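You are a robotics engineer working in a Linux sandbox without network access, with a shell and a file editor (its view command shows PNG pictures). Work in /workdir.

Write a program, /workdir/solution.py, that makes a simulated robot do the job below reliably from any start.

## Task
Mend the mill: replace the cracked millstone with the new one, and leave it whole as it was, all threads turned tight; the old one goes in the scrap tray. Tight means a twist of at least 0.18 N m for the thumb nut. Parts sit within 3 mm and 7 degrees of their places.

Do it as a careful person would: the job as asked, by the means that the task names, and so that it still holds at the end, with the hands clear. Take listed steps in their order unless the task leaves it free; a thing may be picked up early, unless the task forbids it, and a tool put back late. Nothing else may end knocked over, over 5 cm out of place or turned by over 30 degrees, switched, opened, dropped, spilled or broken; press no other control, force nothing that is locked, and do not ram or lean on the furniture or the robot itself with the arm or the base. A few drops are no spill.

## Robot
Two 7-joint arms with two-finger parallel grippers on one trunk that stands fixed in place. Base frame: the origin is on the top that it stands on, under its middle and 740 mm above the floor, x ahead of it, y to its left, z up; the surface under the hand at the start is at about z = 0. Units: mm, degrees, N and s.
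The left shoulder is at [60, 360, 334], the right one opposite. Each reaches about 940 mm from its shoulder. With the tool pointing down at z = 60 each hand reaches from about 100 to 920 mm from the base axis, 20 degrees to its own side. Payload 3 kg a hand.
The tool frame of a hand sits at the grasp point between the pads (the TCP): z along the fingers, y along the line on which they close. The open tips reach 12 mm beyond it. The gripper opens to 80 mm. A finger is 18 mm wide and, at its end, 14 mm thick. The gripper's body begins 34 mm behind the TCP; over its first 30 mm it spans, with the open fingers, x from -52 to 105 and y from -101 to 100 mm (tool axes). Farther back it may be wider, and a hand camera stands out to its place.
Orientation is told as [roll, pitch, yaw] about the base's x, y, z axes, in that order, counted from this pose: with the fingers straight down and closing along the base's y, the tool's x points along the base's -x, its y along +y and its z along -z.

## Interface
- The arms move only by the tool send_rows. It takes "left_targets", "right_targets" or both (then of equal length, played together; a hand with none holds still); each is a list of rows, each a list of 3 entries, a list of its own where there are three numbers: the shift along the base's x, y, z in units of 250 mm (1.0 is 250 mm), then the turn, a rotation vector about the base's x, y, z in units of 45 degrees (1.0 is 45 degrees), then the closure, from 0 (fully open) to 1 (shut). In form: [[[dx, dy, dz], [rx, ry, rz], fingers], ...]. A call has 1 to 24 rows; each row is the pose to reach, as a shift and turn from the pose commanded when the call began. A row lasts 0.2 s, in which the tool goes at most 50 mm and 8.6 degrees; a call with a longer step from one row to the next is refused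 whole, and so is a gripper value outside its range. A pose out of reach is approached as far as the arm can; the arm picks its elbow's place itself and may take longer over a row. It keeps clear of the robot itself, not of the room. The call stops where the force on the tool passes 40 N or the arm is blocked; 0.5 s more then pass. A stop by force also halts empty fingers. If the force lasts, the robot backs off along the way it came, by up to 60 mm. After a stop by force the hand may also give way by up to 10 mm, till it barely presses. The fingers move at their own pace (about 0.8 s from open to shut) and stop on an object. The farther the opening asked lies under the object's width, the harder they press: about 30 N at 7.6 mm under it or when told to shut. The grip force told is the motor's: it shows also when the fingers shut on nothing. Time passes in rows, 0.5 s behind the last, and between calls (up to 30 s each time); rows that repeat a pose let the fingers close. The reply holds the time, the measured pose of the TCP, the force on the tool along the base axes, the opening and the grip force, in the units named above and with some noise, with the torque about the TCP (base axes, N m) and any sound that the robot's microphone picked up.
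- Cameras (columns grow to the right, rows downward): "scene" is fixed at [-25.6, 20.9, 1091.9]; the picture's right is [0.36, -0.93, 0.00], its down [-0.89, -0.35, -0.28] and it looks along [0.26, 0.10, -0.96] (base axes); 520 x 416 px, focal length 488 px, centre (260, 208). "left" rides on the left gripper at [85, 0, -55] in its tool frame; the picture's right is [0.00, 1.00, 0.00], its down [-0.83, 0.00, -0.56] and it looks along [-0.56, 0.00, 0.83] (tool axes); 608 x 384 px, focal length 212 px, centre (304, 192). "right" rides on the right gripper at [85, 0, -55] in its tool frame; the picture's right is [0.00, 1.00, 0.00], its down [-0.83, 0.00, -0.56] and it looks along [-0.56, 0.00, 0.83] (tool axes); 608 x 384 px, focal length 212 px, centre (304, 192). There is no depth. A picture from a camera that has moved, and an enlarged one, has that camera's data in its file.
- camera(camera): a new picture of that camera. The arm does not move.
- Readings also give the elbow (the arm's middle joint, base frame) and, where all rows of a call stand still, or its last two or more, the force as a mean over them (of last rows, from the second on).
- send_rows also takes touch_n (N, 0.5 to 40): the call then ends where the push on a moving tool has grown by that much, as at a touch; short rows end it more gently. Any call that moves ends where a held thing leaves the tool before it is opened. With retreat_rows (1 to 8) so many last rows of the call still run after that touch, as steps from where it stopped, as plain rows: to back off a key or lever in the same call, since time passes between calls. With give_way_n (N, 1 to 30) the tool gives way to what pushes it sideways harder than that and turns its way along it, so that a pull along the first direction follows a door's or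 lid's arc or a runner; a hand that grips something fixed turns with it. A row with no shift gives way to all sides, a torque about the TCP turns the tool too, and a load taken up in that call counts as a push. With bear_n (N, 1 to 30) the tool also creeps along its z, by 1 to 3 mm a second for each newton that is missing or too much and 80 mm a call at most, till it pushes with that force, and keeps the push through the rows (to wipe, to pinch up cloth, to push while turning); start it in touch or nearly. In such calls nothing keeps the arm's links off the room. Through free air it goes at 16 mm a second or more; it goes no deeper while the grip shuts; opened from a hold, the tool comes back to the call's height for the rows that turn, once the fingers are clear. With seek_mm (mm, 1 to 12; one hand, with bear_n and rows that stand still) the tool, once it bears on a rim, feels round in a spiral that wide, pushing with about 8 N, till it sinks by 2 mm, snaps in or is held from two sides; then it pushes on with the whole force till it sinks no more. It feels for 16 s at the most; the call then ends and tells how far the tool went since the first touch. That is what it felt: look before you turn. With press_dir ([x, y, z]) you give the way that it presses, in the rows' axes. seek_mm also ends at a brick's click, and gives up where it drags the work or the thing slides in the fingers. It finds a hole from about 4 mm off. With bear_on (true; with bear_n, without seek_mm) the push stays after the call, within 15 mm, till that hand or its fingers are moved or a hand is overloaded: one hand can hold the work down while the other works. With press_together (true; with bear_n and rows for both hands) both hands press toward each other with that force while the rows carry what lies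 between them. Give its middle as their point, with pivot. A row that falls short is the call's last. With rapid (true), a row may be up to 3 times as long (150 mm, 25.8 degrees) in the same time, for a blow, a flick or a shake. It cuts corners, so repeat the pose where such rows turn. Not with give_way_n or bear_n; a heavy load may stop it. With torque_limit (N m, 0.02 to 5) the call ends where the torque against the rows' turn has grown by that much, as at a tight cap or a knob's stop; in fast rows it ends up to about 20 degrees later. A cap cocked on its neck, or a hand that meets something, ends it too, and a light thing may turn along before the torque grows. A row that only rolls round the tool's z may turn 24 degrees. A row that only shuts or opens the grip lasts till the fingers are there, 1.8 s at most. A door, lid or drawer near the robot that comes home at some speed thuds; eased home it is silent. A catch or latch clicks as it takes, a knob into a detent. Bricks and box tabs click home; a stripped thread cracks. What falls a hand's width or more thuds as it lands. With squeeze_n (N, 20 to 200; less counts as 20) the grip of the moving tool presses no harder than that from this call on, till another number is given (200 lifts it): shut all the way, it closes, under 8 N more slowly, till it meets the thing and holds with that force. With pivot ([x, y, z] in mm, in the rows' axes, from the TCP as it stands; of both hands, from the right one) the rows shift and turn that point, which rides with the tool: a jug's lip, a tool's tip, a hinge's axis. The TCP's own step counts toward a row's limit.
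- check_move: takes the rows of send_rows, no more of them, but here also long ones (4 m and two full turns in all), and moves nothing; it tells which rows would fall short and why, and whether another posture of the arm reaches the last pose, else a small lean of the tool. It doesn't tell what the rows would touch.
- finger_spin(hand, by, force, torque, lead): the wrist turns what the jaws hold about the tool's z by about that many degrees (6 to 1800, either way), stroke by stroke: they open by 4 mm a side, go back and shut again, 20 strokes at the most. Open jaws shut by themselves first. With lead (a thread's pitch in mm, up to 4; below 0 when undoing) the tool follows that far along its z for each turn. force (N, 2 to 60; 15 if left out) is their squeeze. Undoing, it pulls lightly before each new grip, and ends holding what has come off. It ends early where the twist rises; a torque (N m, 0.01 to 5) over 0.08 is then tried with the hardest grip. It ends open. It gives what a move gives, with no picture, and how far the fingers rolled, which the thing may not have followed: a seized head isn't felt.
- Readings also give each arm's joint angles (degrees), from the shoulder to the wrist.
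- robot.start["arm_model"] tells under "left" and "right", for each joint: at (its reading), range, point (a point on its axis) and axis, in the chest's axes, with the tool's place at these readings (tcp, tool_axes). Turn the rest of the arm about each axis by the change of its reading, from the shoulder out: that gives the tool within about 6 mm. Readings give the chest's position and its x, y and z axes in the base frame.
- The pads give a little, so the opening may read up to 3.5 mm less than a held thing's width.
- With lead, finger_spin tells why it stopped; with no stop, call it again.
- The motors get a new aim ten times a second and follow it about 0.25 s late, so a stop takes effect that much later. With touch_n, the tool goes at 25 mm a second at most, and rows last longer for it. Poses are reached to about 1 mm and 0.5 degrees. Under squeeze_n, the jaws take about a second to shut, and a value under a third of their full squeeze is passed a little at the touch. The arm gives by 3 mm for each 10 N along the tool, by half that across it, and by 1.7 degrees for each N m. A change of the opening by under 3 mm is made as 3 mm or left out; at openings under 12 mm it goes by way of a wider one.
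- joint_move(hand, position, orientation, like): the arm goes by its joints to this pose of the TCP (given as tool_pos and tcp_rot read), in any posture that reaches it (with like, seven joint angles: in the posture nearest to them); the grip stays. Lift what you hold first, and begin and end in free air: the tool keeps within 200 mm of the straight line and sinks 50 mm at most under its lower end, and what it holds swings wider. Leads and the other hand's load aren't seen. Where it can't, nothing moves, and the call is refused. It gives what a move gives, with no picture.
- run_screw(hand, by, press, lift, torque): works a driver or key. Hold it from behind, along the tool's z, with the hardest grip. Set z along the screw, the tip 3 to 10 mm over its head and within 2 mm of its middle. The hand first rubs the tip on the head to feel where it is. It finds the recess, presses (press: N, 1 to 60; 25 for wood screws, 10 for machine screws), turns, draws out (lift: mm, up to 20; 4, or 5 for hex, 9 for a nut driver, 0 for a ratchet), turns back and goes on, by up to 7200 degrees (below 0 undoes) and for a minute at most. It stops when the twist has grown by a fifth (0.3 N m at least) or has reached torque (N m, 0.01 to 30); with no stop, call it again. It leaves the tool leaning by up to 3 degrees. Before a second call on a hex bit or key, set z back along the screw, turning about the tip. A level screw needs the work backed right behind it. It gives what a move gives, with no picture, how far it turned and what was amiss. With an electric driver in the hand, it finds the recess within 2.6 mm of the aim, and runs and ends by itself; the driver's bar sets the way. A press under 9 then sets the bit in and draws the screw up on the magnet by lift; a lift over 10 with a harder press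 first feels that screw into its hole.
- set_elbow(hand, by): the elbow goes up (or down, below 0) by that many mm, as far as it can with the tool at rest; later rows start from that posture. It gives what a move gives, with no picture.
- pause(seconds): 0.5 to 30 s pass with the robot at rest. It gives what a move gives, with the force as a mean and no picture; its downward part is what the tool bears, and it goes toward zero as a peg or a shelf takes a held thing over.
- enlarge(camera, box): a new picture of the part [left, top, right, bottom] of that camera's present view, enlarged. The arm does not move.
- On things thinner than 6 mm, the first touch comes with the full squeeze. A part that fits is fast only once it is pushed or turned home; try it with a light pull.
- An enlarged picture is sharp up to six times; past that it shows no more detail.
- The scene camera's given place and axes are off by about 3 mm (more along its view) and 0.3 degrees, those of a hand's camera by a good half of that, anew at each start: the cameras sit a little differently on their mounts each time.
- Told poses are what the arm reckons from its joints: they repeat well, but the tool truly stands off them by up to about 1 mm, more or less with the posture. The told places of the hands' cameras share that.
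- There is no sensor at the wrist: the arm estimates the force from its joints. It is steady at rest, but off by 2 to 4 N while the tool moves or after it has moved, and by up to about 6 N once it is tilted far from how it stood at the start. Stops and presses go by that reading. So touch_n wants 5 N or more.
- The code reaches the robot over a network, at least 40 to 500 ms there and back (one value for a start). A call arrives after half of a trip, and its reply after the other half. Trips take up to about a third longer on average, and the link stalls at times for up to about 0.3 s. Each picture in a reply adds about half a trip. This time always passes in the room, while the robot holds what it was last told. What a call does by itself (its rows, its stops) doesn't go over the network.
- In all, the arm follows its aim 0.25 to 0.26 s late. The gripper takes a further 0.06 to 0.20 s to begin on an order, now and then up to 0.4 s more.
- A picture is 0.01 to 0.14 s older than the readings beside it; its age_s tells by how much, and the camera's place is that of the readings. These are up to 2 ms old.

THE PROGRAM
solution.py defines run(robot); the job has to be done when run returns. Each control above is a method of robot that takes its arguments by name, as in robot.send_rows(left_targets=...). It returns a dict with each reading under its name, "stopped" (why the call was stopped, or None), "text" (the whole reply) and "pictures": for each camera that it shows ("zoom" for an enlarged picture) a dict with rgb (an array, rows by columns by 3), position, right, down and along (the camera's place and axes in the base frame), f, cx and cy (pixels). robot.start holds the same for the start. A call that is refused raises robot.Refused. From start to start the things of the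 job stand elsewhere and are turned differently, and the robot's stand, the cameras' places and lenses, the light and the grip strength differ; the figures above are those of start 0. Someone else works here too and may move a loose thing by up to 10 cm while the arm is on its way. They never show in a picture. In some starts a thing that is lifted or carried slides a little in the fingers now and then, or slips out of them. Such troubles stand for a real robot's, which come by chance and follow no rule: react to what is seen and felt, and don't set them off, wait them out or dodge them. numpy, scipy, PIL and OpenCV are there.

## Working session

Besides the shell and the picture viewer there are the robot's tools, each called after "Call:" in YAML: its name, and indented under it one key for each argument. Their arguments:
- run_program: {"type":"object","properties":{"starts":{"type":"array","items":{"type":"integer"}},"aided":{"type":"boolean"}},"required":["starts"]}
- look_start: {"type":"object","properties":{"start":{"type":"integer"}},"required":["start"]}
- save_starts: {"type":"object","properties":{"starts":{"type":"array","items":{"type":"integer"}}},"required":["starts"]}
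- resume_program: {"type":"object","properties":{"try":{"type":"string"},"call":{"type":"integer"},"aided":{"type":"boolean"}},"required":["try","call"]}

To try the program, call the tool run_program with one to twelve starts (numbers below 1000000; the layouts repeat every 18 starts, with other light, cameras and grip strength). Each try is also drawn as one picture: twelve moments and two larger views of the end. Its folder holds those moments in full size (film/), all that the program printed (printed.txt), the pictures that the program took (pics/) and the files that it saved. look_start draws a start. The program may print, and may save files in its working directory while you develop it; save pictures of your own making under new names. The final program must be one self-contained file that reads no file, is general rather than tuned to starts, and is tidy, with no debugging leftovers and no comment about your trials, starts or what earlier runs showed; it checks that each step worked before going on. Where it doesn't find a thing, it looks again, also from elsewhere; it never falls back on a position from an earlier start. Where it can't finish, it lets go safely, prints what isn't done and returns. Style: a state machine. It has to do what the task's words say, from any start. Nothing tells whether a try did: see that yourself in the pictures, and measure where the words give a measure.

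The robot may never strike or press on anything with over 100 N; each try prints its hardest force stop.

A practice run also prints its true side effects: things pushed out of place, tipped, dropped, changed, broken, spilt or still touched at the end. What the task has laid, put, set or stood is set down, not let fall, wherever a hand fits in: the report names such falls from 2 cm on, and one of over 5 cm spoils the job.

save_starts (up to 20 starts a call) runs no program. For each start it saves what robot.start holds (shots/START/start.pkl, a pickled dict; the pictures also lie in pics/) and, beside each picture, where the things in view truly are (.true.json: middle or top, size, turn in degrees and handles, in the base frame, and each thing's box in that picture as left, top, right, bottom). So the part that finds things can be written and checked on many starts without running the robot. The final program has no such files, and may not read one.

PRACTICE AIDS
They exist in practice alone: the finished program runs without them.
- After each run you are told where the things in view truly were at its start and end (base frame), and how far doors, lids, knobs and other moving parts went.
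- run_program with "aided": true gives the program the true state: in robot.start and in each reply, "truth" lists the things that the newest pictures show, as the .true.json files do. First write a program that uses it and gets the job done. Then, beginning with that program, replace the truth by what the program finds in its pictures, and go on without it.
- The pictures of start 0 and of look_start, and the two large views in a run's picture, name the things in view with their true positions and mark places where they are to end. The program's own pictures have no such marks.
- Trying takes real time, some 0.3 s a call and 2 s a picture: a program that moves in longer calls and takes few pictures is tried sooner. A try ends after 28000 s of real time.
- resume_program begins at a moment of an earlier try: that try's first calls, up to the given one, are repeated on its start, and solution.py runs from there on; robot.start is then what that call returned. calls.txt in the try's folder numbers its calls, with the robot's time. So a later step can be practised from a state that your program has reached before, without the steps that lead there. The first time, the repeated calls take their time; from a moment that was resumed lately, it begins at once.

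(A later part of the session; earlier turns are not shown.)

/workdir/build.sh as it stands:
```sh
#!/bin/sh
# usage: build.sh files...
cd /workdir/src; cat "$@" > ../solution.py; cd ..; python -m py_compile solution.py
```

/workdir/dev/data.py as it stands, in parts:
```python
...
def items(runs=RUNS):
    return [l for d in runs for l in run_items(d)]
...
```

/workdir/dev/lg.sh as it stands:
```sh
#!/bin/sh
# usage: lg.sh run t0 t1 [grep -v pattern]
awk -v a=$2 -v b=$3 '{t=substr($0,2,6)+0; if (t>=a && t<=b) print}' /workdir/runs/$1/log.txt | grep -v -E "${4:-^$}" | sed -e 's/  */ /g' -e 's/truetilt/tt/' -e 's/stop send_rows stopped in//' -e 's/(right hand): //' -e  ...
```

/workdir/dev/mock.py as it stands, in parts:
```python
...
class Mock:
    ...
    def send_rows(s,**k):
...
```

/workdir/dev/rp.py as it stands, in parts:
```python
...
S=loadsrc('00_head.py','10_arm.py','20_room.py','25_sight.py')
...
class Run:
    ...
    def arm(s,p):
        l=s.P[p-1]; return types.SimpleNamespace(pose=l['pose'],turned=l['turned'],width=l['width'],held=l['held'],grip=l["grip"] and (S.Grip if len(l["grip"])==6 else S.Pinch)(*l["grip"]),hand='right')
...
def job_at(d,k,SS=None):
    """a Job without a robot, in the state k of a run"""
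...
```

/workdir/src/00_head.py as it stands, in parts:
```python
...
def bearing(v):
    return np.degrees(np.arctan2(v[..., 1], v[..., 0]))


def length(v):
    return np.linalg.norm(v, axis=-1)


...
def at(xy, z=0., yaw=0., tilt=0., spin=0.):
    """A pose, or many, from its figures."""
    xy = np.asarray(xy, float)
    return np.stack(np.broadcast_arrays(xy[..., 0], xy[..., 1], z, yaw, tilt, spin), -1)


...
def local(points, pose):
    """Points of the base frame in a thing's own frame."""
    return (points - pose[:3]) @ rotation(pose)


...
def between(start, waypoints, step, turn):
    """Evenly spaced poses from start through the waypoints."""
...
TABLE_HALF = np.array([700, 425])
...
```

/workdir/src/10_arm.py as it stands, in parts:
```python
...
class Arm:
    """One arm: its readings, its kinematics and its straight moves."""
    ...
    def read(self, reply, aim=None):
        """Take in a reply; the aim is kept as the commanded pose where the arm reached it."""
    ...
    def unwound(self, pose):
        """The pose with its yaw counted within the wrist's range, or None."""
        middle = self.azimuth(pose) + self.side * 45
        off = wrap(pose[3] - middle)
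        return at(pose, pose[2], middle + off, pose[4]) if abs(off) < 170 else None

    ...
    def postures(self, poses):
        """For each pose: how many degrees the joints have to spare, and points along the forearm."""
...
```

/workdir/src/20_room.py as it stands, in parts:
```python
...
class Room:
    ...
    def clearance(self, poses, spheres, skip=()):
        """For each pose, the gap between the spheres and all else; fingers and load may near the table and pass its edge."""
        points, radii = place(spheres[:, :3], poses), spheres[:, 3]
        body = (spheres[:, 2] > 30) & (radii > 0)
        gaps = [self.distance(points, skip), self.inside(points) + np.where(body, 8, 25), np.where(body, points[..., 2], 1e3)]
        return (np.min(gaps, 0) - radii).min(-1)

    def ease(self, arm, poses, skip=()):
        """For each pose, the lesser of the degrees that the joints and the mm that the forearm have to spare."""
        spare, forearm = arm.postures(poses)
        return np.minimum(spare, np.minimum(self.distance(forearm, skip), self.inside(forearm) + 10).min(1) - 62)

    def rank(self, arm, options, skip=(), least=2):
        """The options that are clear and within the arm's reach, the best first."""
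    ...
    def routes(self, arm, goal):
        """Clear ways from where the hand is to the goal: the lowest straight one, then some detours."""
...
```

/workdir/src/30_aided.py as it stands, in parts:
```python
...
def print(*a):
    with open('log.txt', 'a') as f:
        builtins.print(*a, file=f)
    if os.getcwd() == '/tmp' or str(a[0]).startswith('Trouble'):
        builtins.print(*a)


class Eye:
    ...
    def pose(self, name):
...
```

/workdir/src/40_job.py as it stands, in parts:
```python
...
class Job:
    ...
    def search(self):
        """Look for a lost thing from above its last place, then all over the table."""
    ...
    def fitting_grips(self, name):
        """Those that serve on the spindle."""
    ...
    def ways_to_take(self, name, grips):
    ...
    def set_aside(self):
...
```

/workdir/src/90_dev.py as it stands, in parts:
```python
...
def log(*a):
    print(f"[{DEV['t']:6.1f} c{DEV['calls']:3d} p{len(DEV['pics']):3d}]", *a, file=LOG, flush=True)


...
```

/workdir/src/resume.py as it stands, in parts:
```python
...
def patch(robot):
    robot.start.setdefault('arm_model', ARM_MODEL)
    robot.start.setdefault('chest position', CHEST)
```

```bash
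cd /workdir/dev; ls ../runs/027_start101; head -c 600 ../runs/027_start101/calls.txt; cat > /tmp/v.py <<'E'
import sys; sys.path.insert(0,'/workdir/dev')
from rp import *
r=Run('027_start96')
ks=[k for k,s in enumerate(r.states) if s['state']=='approach' and s['job']['part']==S.NEW]
for k in (ks[0],ks[3],ks[-1]):
    SS,job=job_at('027_start96',k); room,arm=job.room,job.arm
    print(room.table, room.poses[S.LEAFLET], room.poses[S.NEW], arm.aim)
    ways=job.ways_to_take(S.NEW,job.fitting_grips(S.NEW))
    out=[]
    for w in ways:
        first=arm.unwound(w.poses[0])
        if first is None: continue
        poses=np.array(w.poses)+first-w.poses[0]
        free=room.clearance(SS.between(poses[0],poses,25,15),w.spheres,[S.NEW]).min()
        out.append((round(poses[-1][3]),round(free),*np.round(arm.postures(poses[[0,-1]])[0]),round(room.ease(arm,poses[[0,-1]],[S.NEW]).min())))
    print(np.array(out)[::3].T)
E
python /tmp/v.py
```

```text
calls.txt
dev.pkl
film
film.png
log.txt
pics
printed.txt
solution.py
1 2.6 s send_rows
2 2.7 s camera
3 5.6 s joint_move
4 8.0 s joint_move
5 9.4 s joint_move
6 12.0 s send_rows
7 12.1 s camera
8 13.8 s send_rows
9 13.9 s camera
10 25.0 s enlarge
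11 26.3 s enlarge
12 26.6 s check_move
13 29.0 s send_rows
14 29.1 s enlarge
15 29.3 s check_move
16 33.3 s send_rows
17 33.4 s enlarge
18 33.5 s check_move
19 36.5 s send_rows
20 36.6 s enlarge
21 38.2 s check_move
22 40.0 s send_rows
23 40.1 s enlarge
24 41.2 s send_rows
25 43.2 s send_rows
26 43.3 s check_move
27 43.4 s check_move
28 44.4 s send_rows
29 47.0 s send_rows
30 48.0 s send_rows
31 51.1 s send_rows
32 52.[205.1 198.3  -0.   90.2  -0.    0. ] [496.9 407.4   0.  268.5   0.   -0. ] [284.6 281.6   0.    0.    0.    5. ] [ 269.8 -110.8  110.3   16.1   31.2    0. ]
[[  0.  10.  30.  40.  60.  70.  90. 100. 120. 130. 150. 170. 200. 230. 260. -50. -40. -20. -10.]
 [ -6. -51.  11. -12.  11.  11.   5.   3. -14. -21. -54. -56. -21. -38. -21. -17. -19. -11. -53.]
 [ 42.  -1.  -1.  -1.  -1.  -1.  -1.  -1.  11.  -1.  46.  53.  59.  13.   4.  57.  57.  50.  42.]
 [ 34.  25.  -1.  -1.  -1.  -1.  -1.  -1.  -1.  23.  38.  45.  50.  10.  -1.  47.  47.  42.  38.]
 [ 29.  -1.  -1.  -1.  -1.  -1.  -1. -11. -25. -83. -21.  12.  -6.  10.  -1.  41.  47.  38.  30.]]
[205.1 198.3  -0.   90.2  -0.    0. ] [496.9 407.4   0.  268.5   0.   -0. ] [251.1 333.2  -0.   34.2   0.    2.2] [252.3 333.5  84.1  45.1  19.7   0. ]
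[[   0.   10.   30.   40.   60.   70.   90.  100.  120.  130.  150.  160.  180.  190.  210.  240.  270.  -50.  -30.  -20.]
 [   5.  -21.   11.   11.   11.   11.    0.   -9.  -20.  -58.  -64.  -98.  -98.  -78.  -21.  -23.  -19.  -21.  -21.  -16.]
 [  28.   -1.   -1.   -1.   -1.   -1.   -1.   -1.   -1.   -1.   29.   32.   49.   54.   55.   14.   11.   56.   49.   43.]
 [  21.   -1.   -1.   -1.   -1.   -1.   -1.   -1.   -1.   -1.   22.   33.   41.   44.   45.   10.    7.   44.   40.   37.]
 [  21.   -1.   -1.   -1.   -1.   -1.   -1.  -44.  -69. -123.  -81. -116.  -24.  -17.  -11.   -1.   -5.    9.   37.   35.]]
[205.1 198.3  -0.   90.2  -0.    0. ] [496.9 407.4   0.  268.5   0.   -0. ] [251.  333.8  -0.  -70.5  -0.   -0.2] [252.9 334.2  84.   45.1  19.8   0. ]
[[   0.   10.   30.   40.   60.   70.   90.  100.  120.  130.  150.  160.  180.  190.  210.  240.  270.  -50.  -30.  -20.]
 [   5.  -21.   11.   11.   11.   11.    0.   -9.  -21.  -58.  -63.  -97.  -99.  -79.  -21.  -23.  -18.  -21.  -20.  -17.]
 [  28.   -1.   -1.   -1.   -1.   -1.   -1.   -1.   -1.   -1.   28.   32.   49.   54.   55.   14.   11.   56.   48.   43.]
 [  21.   -1.   -1.   -1.   -1.   -1.   -1.   -1.   -1.   -1.   22.   33.   41.   44.   45.   10.    7.   44.   40.   37.]
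 [  21.   -1.   -1.   -1.   -1.   -1.   -1.  -45.  -70. -123.  -81. -116.  -25.  -18.  -11.   -1.   -5.    9.   36.   35.]]
```

```bash
cd /workdir/dev; cat > /tmp/v.py <<'E'
import sys; sys.path.insert(0,'/workdir/dev')
from rp import *
r=Run('027_start96')
ks=[k for k,s in enumerate(r.states) if s['state']=='set_aside' and s['job']['part']==S.NEW]
SS,job=job_at('027_start96',ks[0]); room,arm=job.room,job.arm
for n,p in room.poses.items(): print(n,p)
def tt(options,skip=(),least=2):
    o=sorted(options,key=lambda o:o.cost); print([ (round(x.cost),*np.round(x.poses[-1][:2]).tolist()) for x in o[:200:8]])
    rk=room.rank(arm,options,skip,least); print(len(rk),[(round(x.cost),*np.round(x.poses[-1][[0,1,3]]).tolist(),len(list(room.routes(arm,x.poses[0])))) for x in rk[:8]]); raise SystemExit
job.try_travel=tt
job.set_aside()
E
python /tmp/v.py; grep -A3 "SET_ASIDE new" ../runs/027_start96/log.txt | grep travel | tail -3
```

```text
mill [209.  200.4  -0.  -90.6  -0.   -0. ]
leaflet [496.9 407.4   0.  268.5   0.   -0. ]
thumb nut [291.9  52.6   0.   -0.   -0.   -0. ]
crank [394.8  65.6  -0.  284.1   0.   -0. ]
runner stone [157.9  38.7  -0.  280.6   0.    0. ]
scrap tray [ 271.7 -110.3   -0.    76.3    0.    -0. ]
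cracked millstone [ 269.9 -110.6    2.    66.9   -0.     0.2]
[(240, -16.0, 153.0), (242, 13.0, 159.0), (277, 253.0, 334.0), (286, 271.0, 391.0), (293, 119.0, -76.0), (297, 110.0, -104.0), (298, -81.0, 201.0), (299, 119.0, -75.0), (314, 54.0, 132.0), (319, 501.0, 71.0), (321, 501.0, 70.0), (326, 323.0, 118.0), (332, 322.0, 118.0), (339, 347.0, 101.0), (344, 336.0, 144.0), (353, 323.0, 1.0), (355, -112.0, 201.0), (361, 280.0, 322.0), (367, 339.0, 426.0), (378, 324.0, 400.0), (386, 346.0, 301.0), (392, 27.0, 119.0), (393, 261.0, 362.0), (397, 71.0, 101.0), (399, 188.0, 399.0)]
88 [(292, 253.0, 334.0, 45.0, 3), (309, 253.0, 334.0, 15.0, 3), (323, 501.0, 70.0, 195.0, 3), (331, 501.0, 70.0, 225.0, 3), (333, 323.0, 118.0, 15.0, 3), (339, 270.0, 390.0, 225.0, 3), (340, 501.0, 71.0, 135.0, 3), (342, 364.0, 131.0, 165.0, 3)]
[ 573.7 c437 p 97]    travel of 600 () cost 278 [252.1 333.3  19.1  45.1  20.    0. ] Grip 0.6s
[ 592.6 c453 p101]    travel of 600 () cost 283 [252.9 334.2  19.   45.1  19.8   0. ] Grip 0.5s
[ 618.1 c472 p105]    travel of 600 () cost 329 [501.5  70.3  19.1 195.1  19.7   0. ] Grip 0.6s
```

```bash
cd /workdir/dev; t=$(grep "APPROACH crank" ../runs/027_start87/log.txt | tail -8 | head -1 | cut -c2-7); ./lg.sh 027_start87 $t 2000 "sweep|elbow" | head -24; echo; ./lg.sh 027_start88 385 2000 "sweep|elbow" | head -44
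```

```text
[1187.5 c488 p158] APPROACH crank 
[1187.5 c488 p158] travel of 5 (7,) None
[1191.2 c490 p158] travel of 387 (7,) cost 68 [368.8 -47.1 30.7 30 5 0 ] Grip
[1191.2 c491 p159] check crank 0.32 [392.9 33.5 6.9 249.5 5.5 4.1] ERR [-2.8 3.6 6.9] yaw 2.6 tt 0
[1191.2 c492 p160] hunt crank 0.00 [392.6 33.4 7.6 249.4 5.5 4.1] ERR [-3.1 3.5 7.6] yaw 2.5 tt 0
[1201.9 c495 p161] check crank 0.35 [389.6 35.8 6.7 253 5.5 4.1] ERR [-6.1 6 6.7] yaw 6.1 tt 0
[1204.5 c496 p161] APPROACH crank 
[1204.5 c496 p161] travel of 5 (7,) None
[1208.5 c498 p161] travel of 405 (7,) cost 68 [369.2 -47 30 30 5 0 ] Grip
[1208.5 c499 p162] check crank 0.34 [392.9 33.5 7.1 249.5 5.5 4.1] ERR [-2.8 3.6 7.1] yaw 2.6 tt 0
[1208.5 c500 p163] hunt crank 0.00 [392.9 33.5 6.9 249.5 5.5 4.1] ERR [-2.8 3.6 6.9] yaw 2.6 tt 0
[1219.3 c503 p164] check crank 0.34 [389.4 36 6.8 253 5.5 4.1] ERR [-6.3 6.1 6.8] yaw 6.1 tt 0
[1221.9 c504 p164] APPROACH crank 
[1221.9 c504 p164] travel of 5 (7,) None
[1225.8 c506 p164] travel of 405 (7,) cost 68 [369.3 -47.1 30.2 30 5 0 ] Grip
[1225.8 c507 p165] check crank 0.33 [392.4 33.3 7.2 249.6 5.5 4.1] ERR [-3.3 3.4 7.2] yaw 2.7 tt 0
[1225.8 c508 p166] hunt crank 0.00 [392.9 33.5 7.1 249.5 5.5 4.1] ERR [-2.8 3.6 7.1] yaw 2.6 tt 0
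[1236.5 c511 p167] check crank 0.35 [389.1 35.9 6.9 253.2 5.5 4.1] ERR [-6.6 6.1 6.9] yaw 6.3 tt 0
[1239.1 c512 p167] APPROACH crank 
[1239.1 c512 p167] travel of 5 (7,) None
[1242.8 c514 p167] travel of 392 (7,) cost 68 [369 -47.3 30.2 30 5 0 ] Grip
[1242.8 c515 p168] check crank 0.33 [392.7 33.4 7.2 249.5 5.5 4.1] ERR [-3 3.6 7.2] yaw 2.5 tt 0
[1242.8 c516 p169] hunt crank 0.00 [392.4 33.3 7.2 249.6 5.5 4.1] ERR [-3.3 3.4 7.2] yaw 2.7 tt 0
[1253.4 c519 p170] check crank 0.35 [388.9 35.7 7 253 5.5 4.1] ERR [-6.8 5.8 7 ] yaw 6.1 tt 0

[ 387.2 c247 p 60] DROP nut [240.3 136.3 170.3 63.4 1.8 0 ]
[ 389.8 c249 p 60] TROUBLE the nut slipped out of the fingers
[ 389.8 c249 p 60] RECOVER nut fitting
[ 392.2 c251 p 60] SEARCH nut 
[ 396.0 c254 p 60] travel of 206 () cost -2 [253.4 173.4 250 70.1 34 0 ] NoneType
[ 396.0 c256 p 62] identify nut 0.31 [139.3 149.5 16.4 37.2 94.8 0 ] ERR [-8.7 -6.5 12.4] yaw 0.2 tt 90
[ 396.0 c257 p 63] identify nut 0.20 [155.9 163.5 7.4 227.8 62.6 0 ] ERR [7.9 7.5 3.4] yaw -0.2 tt 90
[ 396.0 c257 p 63] hunt nut 0.31 [139.3 149.5 16.4 37.2 94.8 0 ] ERR [-8.7 -6.5 12.4] yaw 0.2 tt 90
[ 409.8 c259 p 63] travel of 217 () cost -2 [327.6 186.7 250 63.9 34 0 ] NoneType
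[ 409.8 c261 p 65] identify nut 0.27 [153.1 146.2 6.8 116.1 55.6 0 ] ERR [ 5.1 -9.8 2.8] yaw 0.1 tt 90
[ 409.8 c261 p 65] hunt nut 0.27 [153.1 146.2 6.8 116.1 55.6 0 ] ERR [ 5.1 -9.8 2.8] yaw 0.1 tt 90
[ 422.2 c263 p 65] travel of 200 () cost 1 [115.5 153.1 250 -1.7 34 0 ] NoneType
[ 422.2 c265 p 67] identify nut 0.34 [138.9 150 15.6 36 90.7 0 ] ERR [-9.1 -6 11.6] yaw -0.0 tt 90
[ 422.2 c266 p 68] identify nut 0.32 [140.5 151.2 15.7 37.3 75.5 0 ] ERR [-7.5 -4.8 11.7] yaw 0.3 tt 90
[ 422.2 c266 p 68] hunt nut 0.34 [138.9 150 15.6 36 90.7 0 ] ERR [-9.1 -6 11.6] yaw -0.0 tt 90
[ 436.4 c268 p 68] travel of 269 () cost -1 [564.8 127 250 -42.8 34 0 ] NoneType
[ 436.4 c269 p 69] hunt nut 0.00 None
[ 445.6 c271 p 69] travel of 33 () cost 60 [142 8.3 250 -6.4 34 0 ] NoneType
[ 445.6 c273 p 71] identify nut 0.41 [139.2 149.4 14.9 38.2 89.9 0 ] ERR [-8.8 -6.6 10.9] yaw 0.2 tt 90
[ 445.6 c273 p 71] hunt nut 0.41 [139.2 149.4 14.9 38.2 89.9 0 ] ERR [-8.8 -6.6 10.9] yaw 0.2 tt 90
[ 445.6 c273 p 71] APPROACH nut 
[ 445.6 c273 p 71] travel of 0 (7,) None
[ 461.5 c276 p 71] travel of 24 (7,) cost 102 [149.1 157.2 18.9 218.2 5 0 ] Grip
[ 461.5 c277 p 72] check nut 0.61 [139.5 150 16 35.9 90.7 0 ] ERR [-8.5 -6 12 ] yaw -0.1 tt 90
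[ 464.8 c280 p 73] check nut 0.61 [139.7 150 15.7 35.9 91 0 ] ERR [-8.3 -6 11.7] yaw -0.1 tt 90
[ 464.8 c280 p 73] LIFT nut 
[ 468.7 c283 p 74] in_fingers nut 0.56 [ 4 0 12.6 -180 95.7 30 ] -> [ 4.1 0.2 12.2 -179.9 96.6 30 ] ERR [-8.2 -6 11.6] yaw 0.0 tt 90
[ 468.7 c283 p 74] SET_ASIDE nut 
[ 477.9 c287 p 74] travel of 600 () cost 86 [109.4 105.8 19.1 33.9 50 0 ] Grip
[ 480.7 c289 p 74]  row 6 touch [109.5 106.5 20.8] 29.2
[ 483.2 c292 p 75] check nut 0.25 [ 109.8 102.4 9.5 28.5 -53.3 -179.9] ERR [11.8 6.4 5.5] yaw -0.4 tt 90
[ 483.2 c294 p 77] identify nut 0.50 [107.3 101.5 16.5 209.1 85.4 0 ] ERR [ 9.3 5.5 12.5] yaw 0.1 tt 90
[ 483.2 c294 p 77] hunt nut 0.50 [107.3 101.5 16.5 209.1 85.4 0 ] ERR [ 9.3 5.5 12.5] yaw 0.1 tt 90
[ 483.2 c295 p 78] check nut 0.51 [107.3 101.5 17.2 208.9 85.4 0 ] ERR [ 9.3 5.5 13.2] yaw -0.1 tt 90
[ 483.2 c295 p 78] APPROACH nut 
[ 483.2 c295 p 78] travel of 0 (7,) None
[ 490.0 c297 p 78] travel of 24 (7,) cost 146 [97.1 95.9 22 28.9 20 0 ] Grip
[ 490.0 c298 p 79] check nut 0.57 [107.5 101.6 16.4 209.4 91 0 ] ERR [ 9.5 5.6 12.4] yaw 0.4 tt 90
[ 493.2 c301 p 80] check nut 0.57 [107.5 101.6 15.8 209.4 91.1 0 ] ERR [ 9.5 5.6 11.8] yaw 0.4 tt 90
[ 493.2 c301 p 80] LIFT nut 
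[ 496.8 c304 p 81] in_fingers nut 0.54 [ 3.7 0 11.6 180 111 30 ] -> [ 4.5 -0.1 12.1 -180 111.3 30 ] ERR [ 9 5.9 11.5] yaw 0.0 tt 90
[ 496.8 c304 p 81] SET_ASIDE nut 
[ 500.6 c307 p 81] travel of 600 () cost 70 [107.4 104.5 19.1 33.9 50 0 ] Grip
[ 503.5 c309 p 81]  row 6 touch [107 104.7 20.3] 29.2
```

```bash
cd /workdir/dev; cat > /tmp/v.py <<'E'
import sys; sys.path.insert(0,'/workdir/dev')
from rp import *
import re
SS,job=job_at('027_start96',5); arm=job.arm
print(arm.limits.T, arm.rest)
rows=[]
for f in sorted(glob.glob('/workdir/runs/02[67]*/log.txt')):
    for l in open(f):
        g=re.search(r'elbow gap (\d+) \[(.*?)\] \[(.*?)\]',l)
        if g and int(g[1])<230: rows.append((f[14:-8],int(g[1]),np.array(g[2].split(),float),np.array(g[3].split(),float)))
def swivel(P):
    S0,E,W=P[1],P[3],P[5]; n=(W-S0)/SS.length(W-S0); u=np.array([0,0,1.])-n*n[2]; u/=SS.length(u); v=np.cross(n,u)
    return np.degrees(np.arctan2((E-S0)@v,(E-S0)@u))
plain=arm.forward; last={}
def fw(j):
    last['j']=j; last['o']=plain(j); return last['o']
arm.forward=fw; prev=None
for d,gap,e,j in rows:
    tcp,ax,P,_=plain(j[None]); R=ax[0]@arm.DOWN
    yaw=SS.bearing(R[:,1])-90; pose=SS.at(tcp[0],tcp[0,2],yaw,np.degrees(np.arctan2(-R[2,0],R[2,2]))); pose=arm.unwound(pose)
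    if pose is None or prev is not None and SS.length(prev-j)<15: continue
    prev=j; arm.postures(pose[None]); Q=last['o'][2][0]
    print(d,gap,pose[:5].round(),j.round(),'sw',round(swivel(P[0])),'mine',round(swivel(Q)),(Q[3]-e).round())
E
python /tmp/v.py
```

```text
[[-164.  -99. -164.    6. -164.  -33. -209.]
 [ 164.   99.  164.  174.  164.  179.  119.]] [ 27.9   6.3   5.2 104.5  -0.6  69.2  33.2]
026_start75 226 [438.  80.  83. -20.  20.] [ 24.  33.  22. 114.   9.  44.  57.] sw 12 mine 3 [-28.  29.   5.]
026_start75 207 [440. -26.  84.  -0.  21.] [ 16.  26.  21. 124.   4.  48.  34.] sw 9 mine 4 [-16.  23.   3.]
026_start75 158 [443. -26.  82. -10.  45.] [  9.  38.  24. 109.  15.  71.  33.] sw 15 mine 5 [-20.  36.   7.]
026_start83 229 [402. -88.  37.  66.  -1.] [ 25.  21.  10. 148. -16.  11. -16.] sw 4 mine 2 [-7. 10.  1.]
026_start83 209 [ 454. -179.   80.   36.    4.] [  9.  13.  14. 147. -10.  24.  -3.] sw 3 mine 2 [-3.  8.  1.]
026_start83 172 [ 455. -179.   15.   35.   -0.] [ 10.  25.  10. 146. -23.  10.   7.] sw 4 mine 2 [-8. 20.  2.]
027_start101 160 [ 430. -161.   80.   36.    4.] [-28.  19.  50. 148. -35.  28.  18.] sw 15 mine 2 [-35.  73.  13.]
027_start101 131 [ 430. -160.   34.   36.    4.] [-18.  27.  38. 145. -47.  25.  26.] sw 17 mine 2 [-38.  86.  17.]
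027_start101 115 [ 264. -139.   56.  -10.   50.] [-25.  31.  50. 149.   8.  52.  33.] sw 24 mine 2 [-53. 113.  28.]
027_start101 101 [ 290. -202.   48.    6.   50.] [-26.  32.  46. 144.  -9.  63.  27.] sw 23 mine 3 [-40. 111.  26.]
027_start101 109 [ 349. -236.   48.   36.   50.] [-17.  34.  41. 134. -27.  75.  14.] sw 22 mine 4 [-39.  92.  23.]
027_start101 100 [405. -79.  86.  84. -22.] [-32.  31.  51. 149. -64.   3.  -7.] sw 24 mine 7 [-77. 131.  44.]
027_start101 101 [400. -73. 152.  85. -22.] [-56.  31.  80. 154. -47.  14. -20.] sw 30 mine 0 [-103.  156.   52.]
027_start101 106 [396. -74. 189.  87. -22.] [-68.  33.  95. 155. -39.  21. -27.] sw 33 mine -1 [-107.  156.   54.]
027_start101 102 [401. -77. 228.  88. -22.] [-76.  37. 105. 154. -35.  29. -30.] sw 36 mine -2 [-116.  164.   60.]
027_start101 103 [400. -76. 284.  88. -22.] [-83.  41. 116. 151. -30.  38. -31.] sw 38 mine -4 [-129.  167.   62.]
027_start93 223 [434.  79.  83. -20.  20.] [ 23.  33.  23. 115.   8.  44.  57.] sw 12 mine 3 [-30.  32.   6.]
027_start93 210 [437.   2. 101.   2.  19.] [ 16.  26.  25. 121.   2.  50.  37.] sw 11 mine 4 [-22.  28.   4.]
027_start93 163 [438.   1.  82. -30.  45.] [  8.  35.  25. 116.  29.  59.  40.] sw 14 mine 7 [-17.  31.   6.]
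027_start93 118 [ 449. -122.   49.  120.  -25.] [ -20.   29.   43.  142.   15.   21. -114.] sw 20 mine 9 [-23.  61.  15.]
```

```bash
cd /workdir; cat src/resume.py; sed -n '185,194p' runs/027_start101/calls.txt; cat > src/probe.py <<'E'


def run(robot):
    patch(robot)
    np.set_printoptions(precision=0, suppress=True)
    arm = Arm(robot, 'right')
    arm.opening = 0
    def show(tag, r):
        print(tag, r['time'], np.array(r['right_elbow']), np.array(r['right_joint angles']), np.array(r['right_tool_pos']), r['stopped'])
    show('start', robot.start)
    for by in (100, 100):
        try:
            r = robot.set_elbow(hand='right', by=by); show('elbow', r); arm.read(r, arm.aim); print(arm.arrived, [l for l in r['text'].split('\n') if not l.startswith(('left_', 'right_', 'chest', 'truth', 'time'))][:3])
        except robot.Refused as e:
            print('refused', e)
    plain = robot.send_rows
    for goal in (at((290, -201), 95, 5.7, 50), at((290, -201), 48, 5.7, 50), at((290, -201), 120, 5.7, 50), at((430, -102), 120, 3, -10), at((405, -79), 100, 84, -22), at((405, -68), 250, 125, 34), at((430, -102), 120, 3, -10)):
        for part in np.array_split(between(arm.aim, [goal], 30, 8), 1):
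            r = robot.send_rows(**arm.rows(part)); arm.read(r, goal); show('moved', r)
E
./build.sh 00_head.py 10_arm.py resume.py probe.py
```

```text
ARM_MODEL = {'left': {'at': [15.76, 14.46, 3.24, 92.77, -0.85, 72.76, 19.23], 'range': [[-164.0, 164.0], [-99.0, 99.0], [-164.0, 164.0], [6.0, 174.0], [-164.0, 164.0], [-33.0, 179.0], [-209.0, 119.0]], 'point': [[60.0, 360.0, 0.0], [60.0, 360.0, 0.0], [136.0, 338.6, 306.0], [211.5, 312.4, 285.4], [581.4, 185.2, 250.7], [581.4, 185.2, 250.7], [664.6, 156.3, 143.7]], 'axis': [[0.0, 0.0, -1.0], [0.2716, 0.9624, 0.0], [-0.2404, 0.0678, -0.9683], [0.3239, 0.946, -0.0141], [-0.9024, 0.3134, 0.2958], [0.3281, 0.9446, 0.0001], [-0.0006, 0.0001, 1.0]], 'slides': [False, False, False, False, False, False, False], 'tcp': [664.7, 156.3, 43.7], 'tool_axes': [[-1.0, -0.0013, -0.0006], [-0.0013, 1.0, -0.0001], [0.0006, -0.0001, -1.0]]}, 'right': {'at': [3.83, -52.63, -2.92, 155.76, -2.47, 76.94, 2.46], 'range': [[-164.0, 164.0], [-99.0, 99.0], [-164.0, 164.0], [6.0, 174.0], [-164.0, 164.0], [-33.0, 179.0], [-209.0, 119.0]], 'point': [[60.0, -360.0, 0.0], [60.0, -360.0, 0.0], [-190.6, -376.8, 191.8], [-140.4, -377.6, 257.3], [252.0, -363.2, 250.2], [252.0, -363.2, 250.2], [339.8, -359.4, 143.0]], 'axis': [[0.0, 0.0, 1.0], [-0.0668, 0.9978, 0.0], [-0.793, -0.0531, 0.607], [-0.0359, 0.9985, 0.0404], [0.9727, 0.0441, -0.2276], [-0.0457, 0.999, -0.0015], [-0.0016, -0.0016, -1.0]], 'slides': [False, False, False, False, False, False, False], 'tcp': [339.6, -359.5, 43.0], 'tool_axes': [[-1.0, -0.0028, 0.0016], [-0.0028, 1.0, -0.0016], [-0.0016, -0.0016, -1.0]]}}
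CHEST = [0.0, 0.0, 334.1]


def patch(robot):
    robot.start.setdefault('arm_model', ARM_MODEL)
    robot.start.setdefault('chest position', CHEST)


185 287.3 s send_rows
186 289.2 s send_rows
187 289.3 s enlarge
188 291.1 s send_rows
189 293.1 s send_rows
190 293.2 s enlarge
191 294.3 s check_move
192 295.9 s send_rows
193 297.1 s send_rows
194 298.3 s send_rows
```

Call:
resume_program:
  try: "runs/027_start101"
  call: 189

```text
start 101: the program ran to its end; ended at 310 s after 9 calls; force stops 0; side effects: mill crank is still touched; picture: runs/028_start101/film.png
truly, at the start (base frame, mm): new millstone middle [184.0, 103.0, 8.0], turned -18.0 degrees; runner stone middle [219.0, -7.0, 107.0], turned -135.0 degrees; mill crank middle [192.0, -35.0, 142.0], turned -135.0 degrees; thumb nut middle [219.0, -7.0, 145.0], turned -135.0 degrees; cracked millstone middle [219.0, -7.0, 72.0], turned -135.0 degrees; scrap tray top [118.0, -210.0, 4.0], turned -108.0 degrees; leaflet middle [605.0, 151.0, 133.0], turned -136.0 degrees
truly, at the end (base frame, mm): new millstone middle [219.0, -7.0, 72.0], turned -45.0 degrees; runner stone middle [219.0, -8.0, 107.0], turned -134.0 degrees; mill crank middle [447.0, -68.0, 136.0], turned -109.0 degrees; thumb nut middle [384.0, -50.0, 11.0], turned -119.0 degrees; cracked millstone middle [126.0, -190.0, 12.0], turned -134.0 degrees; scrap tray top [119.0, -209.0, 4.0], turned -108.0 degrees; poppy seed mill middle [211.0, 2.0, 75.0], turned -135.0 degrees; leaflet middle [613.0, 173.0, 133.0], turned -137.0 degrees; scrap tray middle [119.0, -209.0, 15.0], turned -108.0 degrees
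start 293.1 [ 237. -387.  607.] [-32.  23.  59. 150.  13.  58.  31.] [ 264. -139.   94.] None
elbow 294.4 [ 211. -333.  622.] [ -9.  15.  39. 149.  24.  61.  22.] [ 264. -139.   94.] None
True ['right hand out of reach, approached as far as the arm can: row 1']
elbow 295.3 [ 211. -333.  622.] [ -9.  15.  39. 149.  24.  61.  22.] [ 264. -139.   94.] None
True ['right hand out of reach, approached as far as the arm can: row 1']
moved 296.5 [ 219. -342.  619.] [-10.  16.  34. 146.   8.  69.  15.] [ 290. -201.   95.] None
moved 297.5 [ 262. -346.  590.] [ -8.  25.  30. 144.   3.  62.  17.] [ 290. -201.   48.] None
moved 298.7 [ 194. -337.  631.] [-10.  11.  34. 146.  10.  73.  14.] [ 290. -201.  120.] None
moved 300.9 [ 170. -314.  638.] [  3.   7.  28. 151. -31.  16.  58.] [ 430. -102.  121.] None
moved 303.8 [ 256. -419.  588.] [-37.  29.  58. 152. -50.   5. -18.] [405. -79. 100.] None
moved 306.1 [ 160. -357.  645.] [-51.  15. 105. 135. -49.  72. -43.] [406. -68. 251.] None
moved 310.1 [ 184. -333.  635.] [-15.  10.  46. 150. -40.  18.  63.] [ 430. -103.  120.] None
```

```bash
cd /workdir/dev; cat > /tmp/v.py <<'E'
import sys; sys.path.insert(0,'/workdir/dev')
from rp import *
import re
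for d in ('026_start83','026_start75','026_start82','026_start67','027_start93','027_start101'):
    SS,job=job_at(d,5); arm=job.arm; T=job.room.table
    plain=arm.forward; last={}
    def fw(j):
        last['j']=j; last['o']=plain(j); return last['o']
    arm.forward=fw; out=[]; st=''
    wall=lambda P:SS.TABLE_HALF[1]+np.sign(SS.local(np.zeros(3),T)[1])*SS.local(P,T)[...,1]
    for l in open(f'/workdir/runs/{d}/log.txt'):
        g=re.match(r'\[.*?\] ([A-Z_]+) (\w*)',l)
        if g: st=g[1][:5]+':'+g[2][:3]
        g=re.search(r'cost -?\d+ \[(.*?)\]',l)
        if g:
            pose=np.array(g[1].split(),float); arm.postures(pose[None]); Q=last['o'][2][0]
            if wall(Q[3])<290: out.append(f"{st} {wall(Q[3]):.0f}/j6={last['j'][0,5]:.0f}")
    print(d,round(wall(arm.shoulder)),*out)
E
python /tmp/v.py
```

```text
026_start83 280 SET_A:thu 238/j6=8 SET_A:cra 193/j6=15 SET_A:run 284/j6=15 APPRO:cra 289/j6=63 APPRO:run 285/j6=15 APPRO:cra 192/j6=9 APPRO:thu 240/j6=10 ERR: 255/j6=115
026_start75 279 APPRO:new 264/j6=40 SET_A:new 226/j6=41 APPRO:new 188/j6=68 FIT:new 252/j6=42 SET_A:run 249/j6=21 APPRO:run 249/j6=21 SET_A:run 250/j6=22 APPRO:run 248/j6=21 ERR: 287/j6=75
026_start82 285 SET_A:run 223/j6=17 APPRO:new 280/j6=99 APPRO:run 223/j6=17 APPRO:run 261/j6=13 ERR: 289/j6=98
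026_start67 277 SET_A:thu 263/j6=45 SET_A:cra 252/j6=5 FIT:new 290/j6=71 APPRO:cra 260/j6=-2 ERR: 261/j6=104
027_start93 279 APPRO:new 264/j6=40 SEARC:new 236/j6=92 APPRO:new 182/j6=56 FIT:new 254/j6=45 SET_A:cra 162/j6=23 APPRO:cra 248/j6=13
027_start101 289 SET_A:cra 213/j6=14 APPRO:cra 213/j6=8 SEARC:cra 286/j6=86 APPRO:cra 223/j6=57 SET_A:cra 201/j6=61 SET_A:cra 186/j6=62 SET_A:cra 196/j6=68 APPRO:cra 242/j6=1 SET_A:thu 285/j6=40 APPRO:thu 281/j6=-2
```

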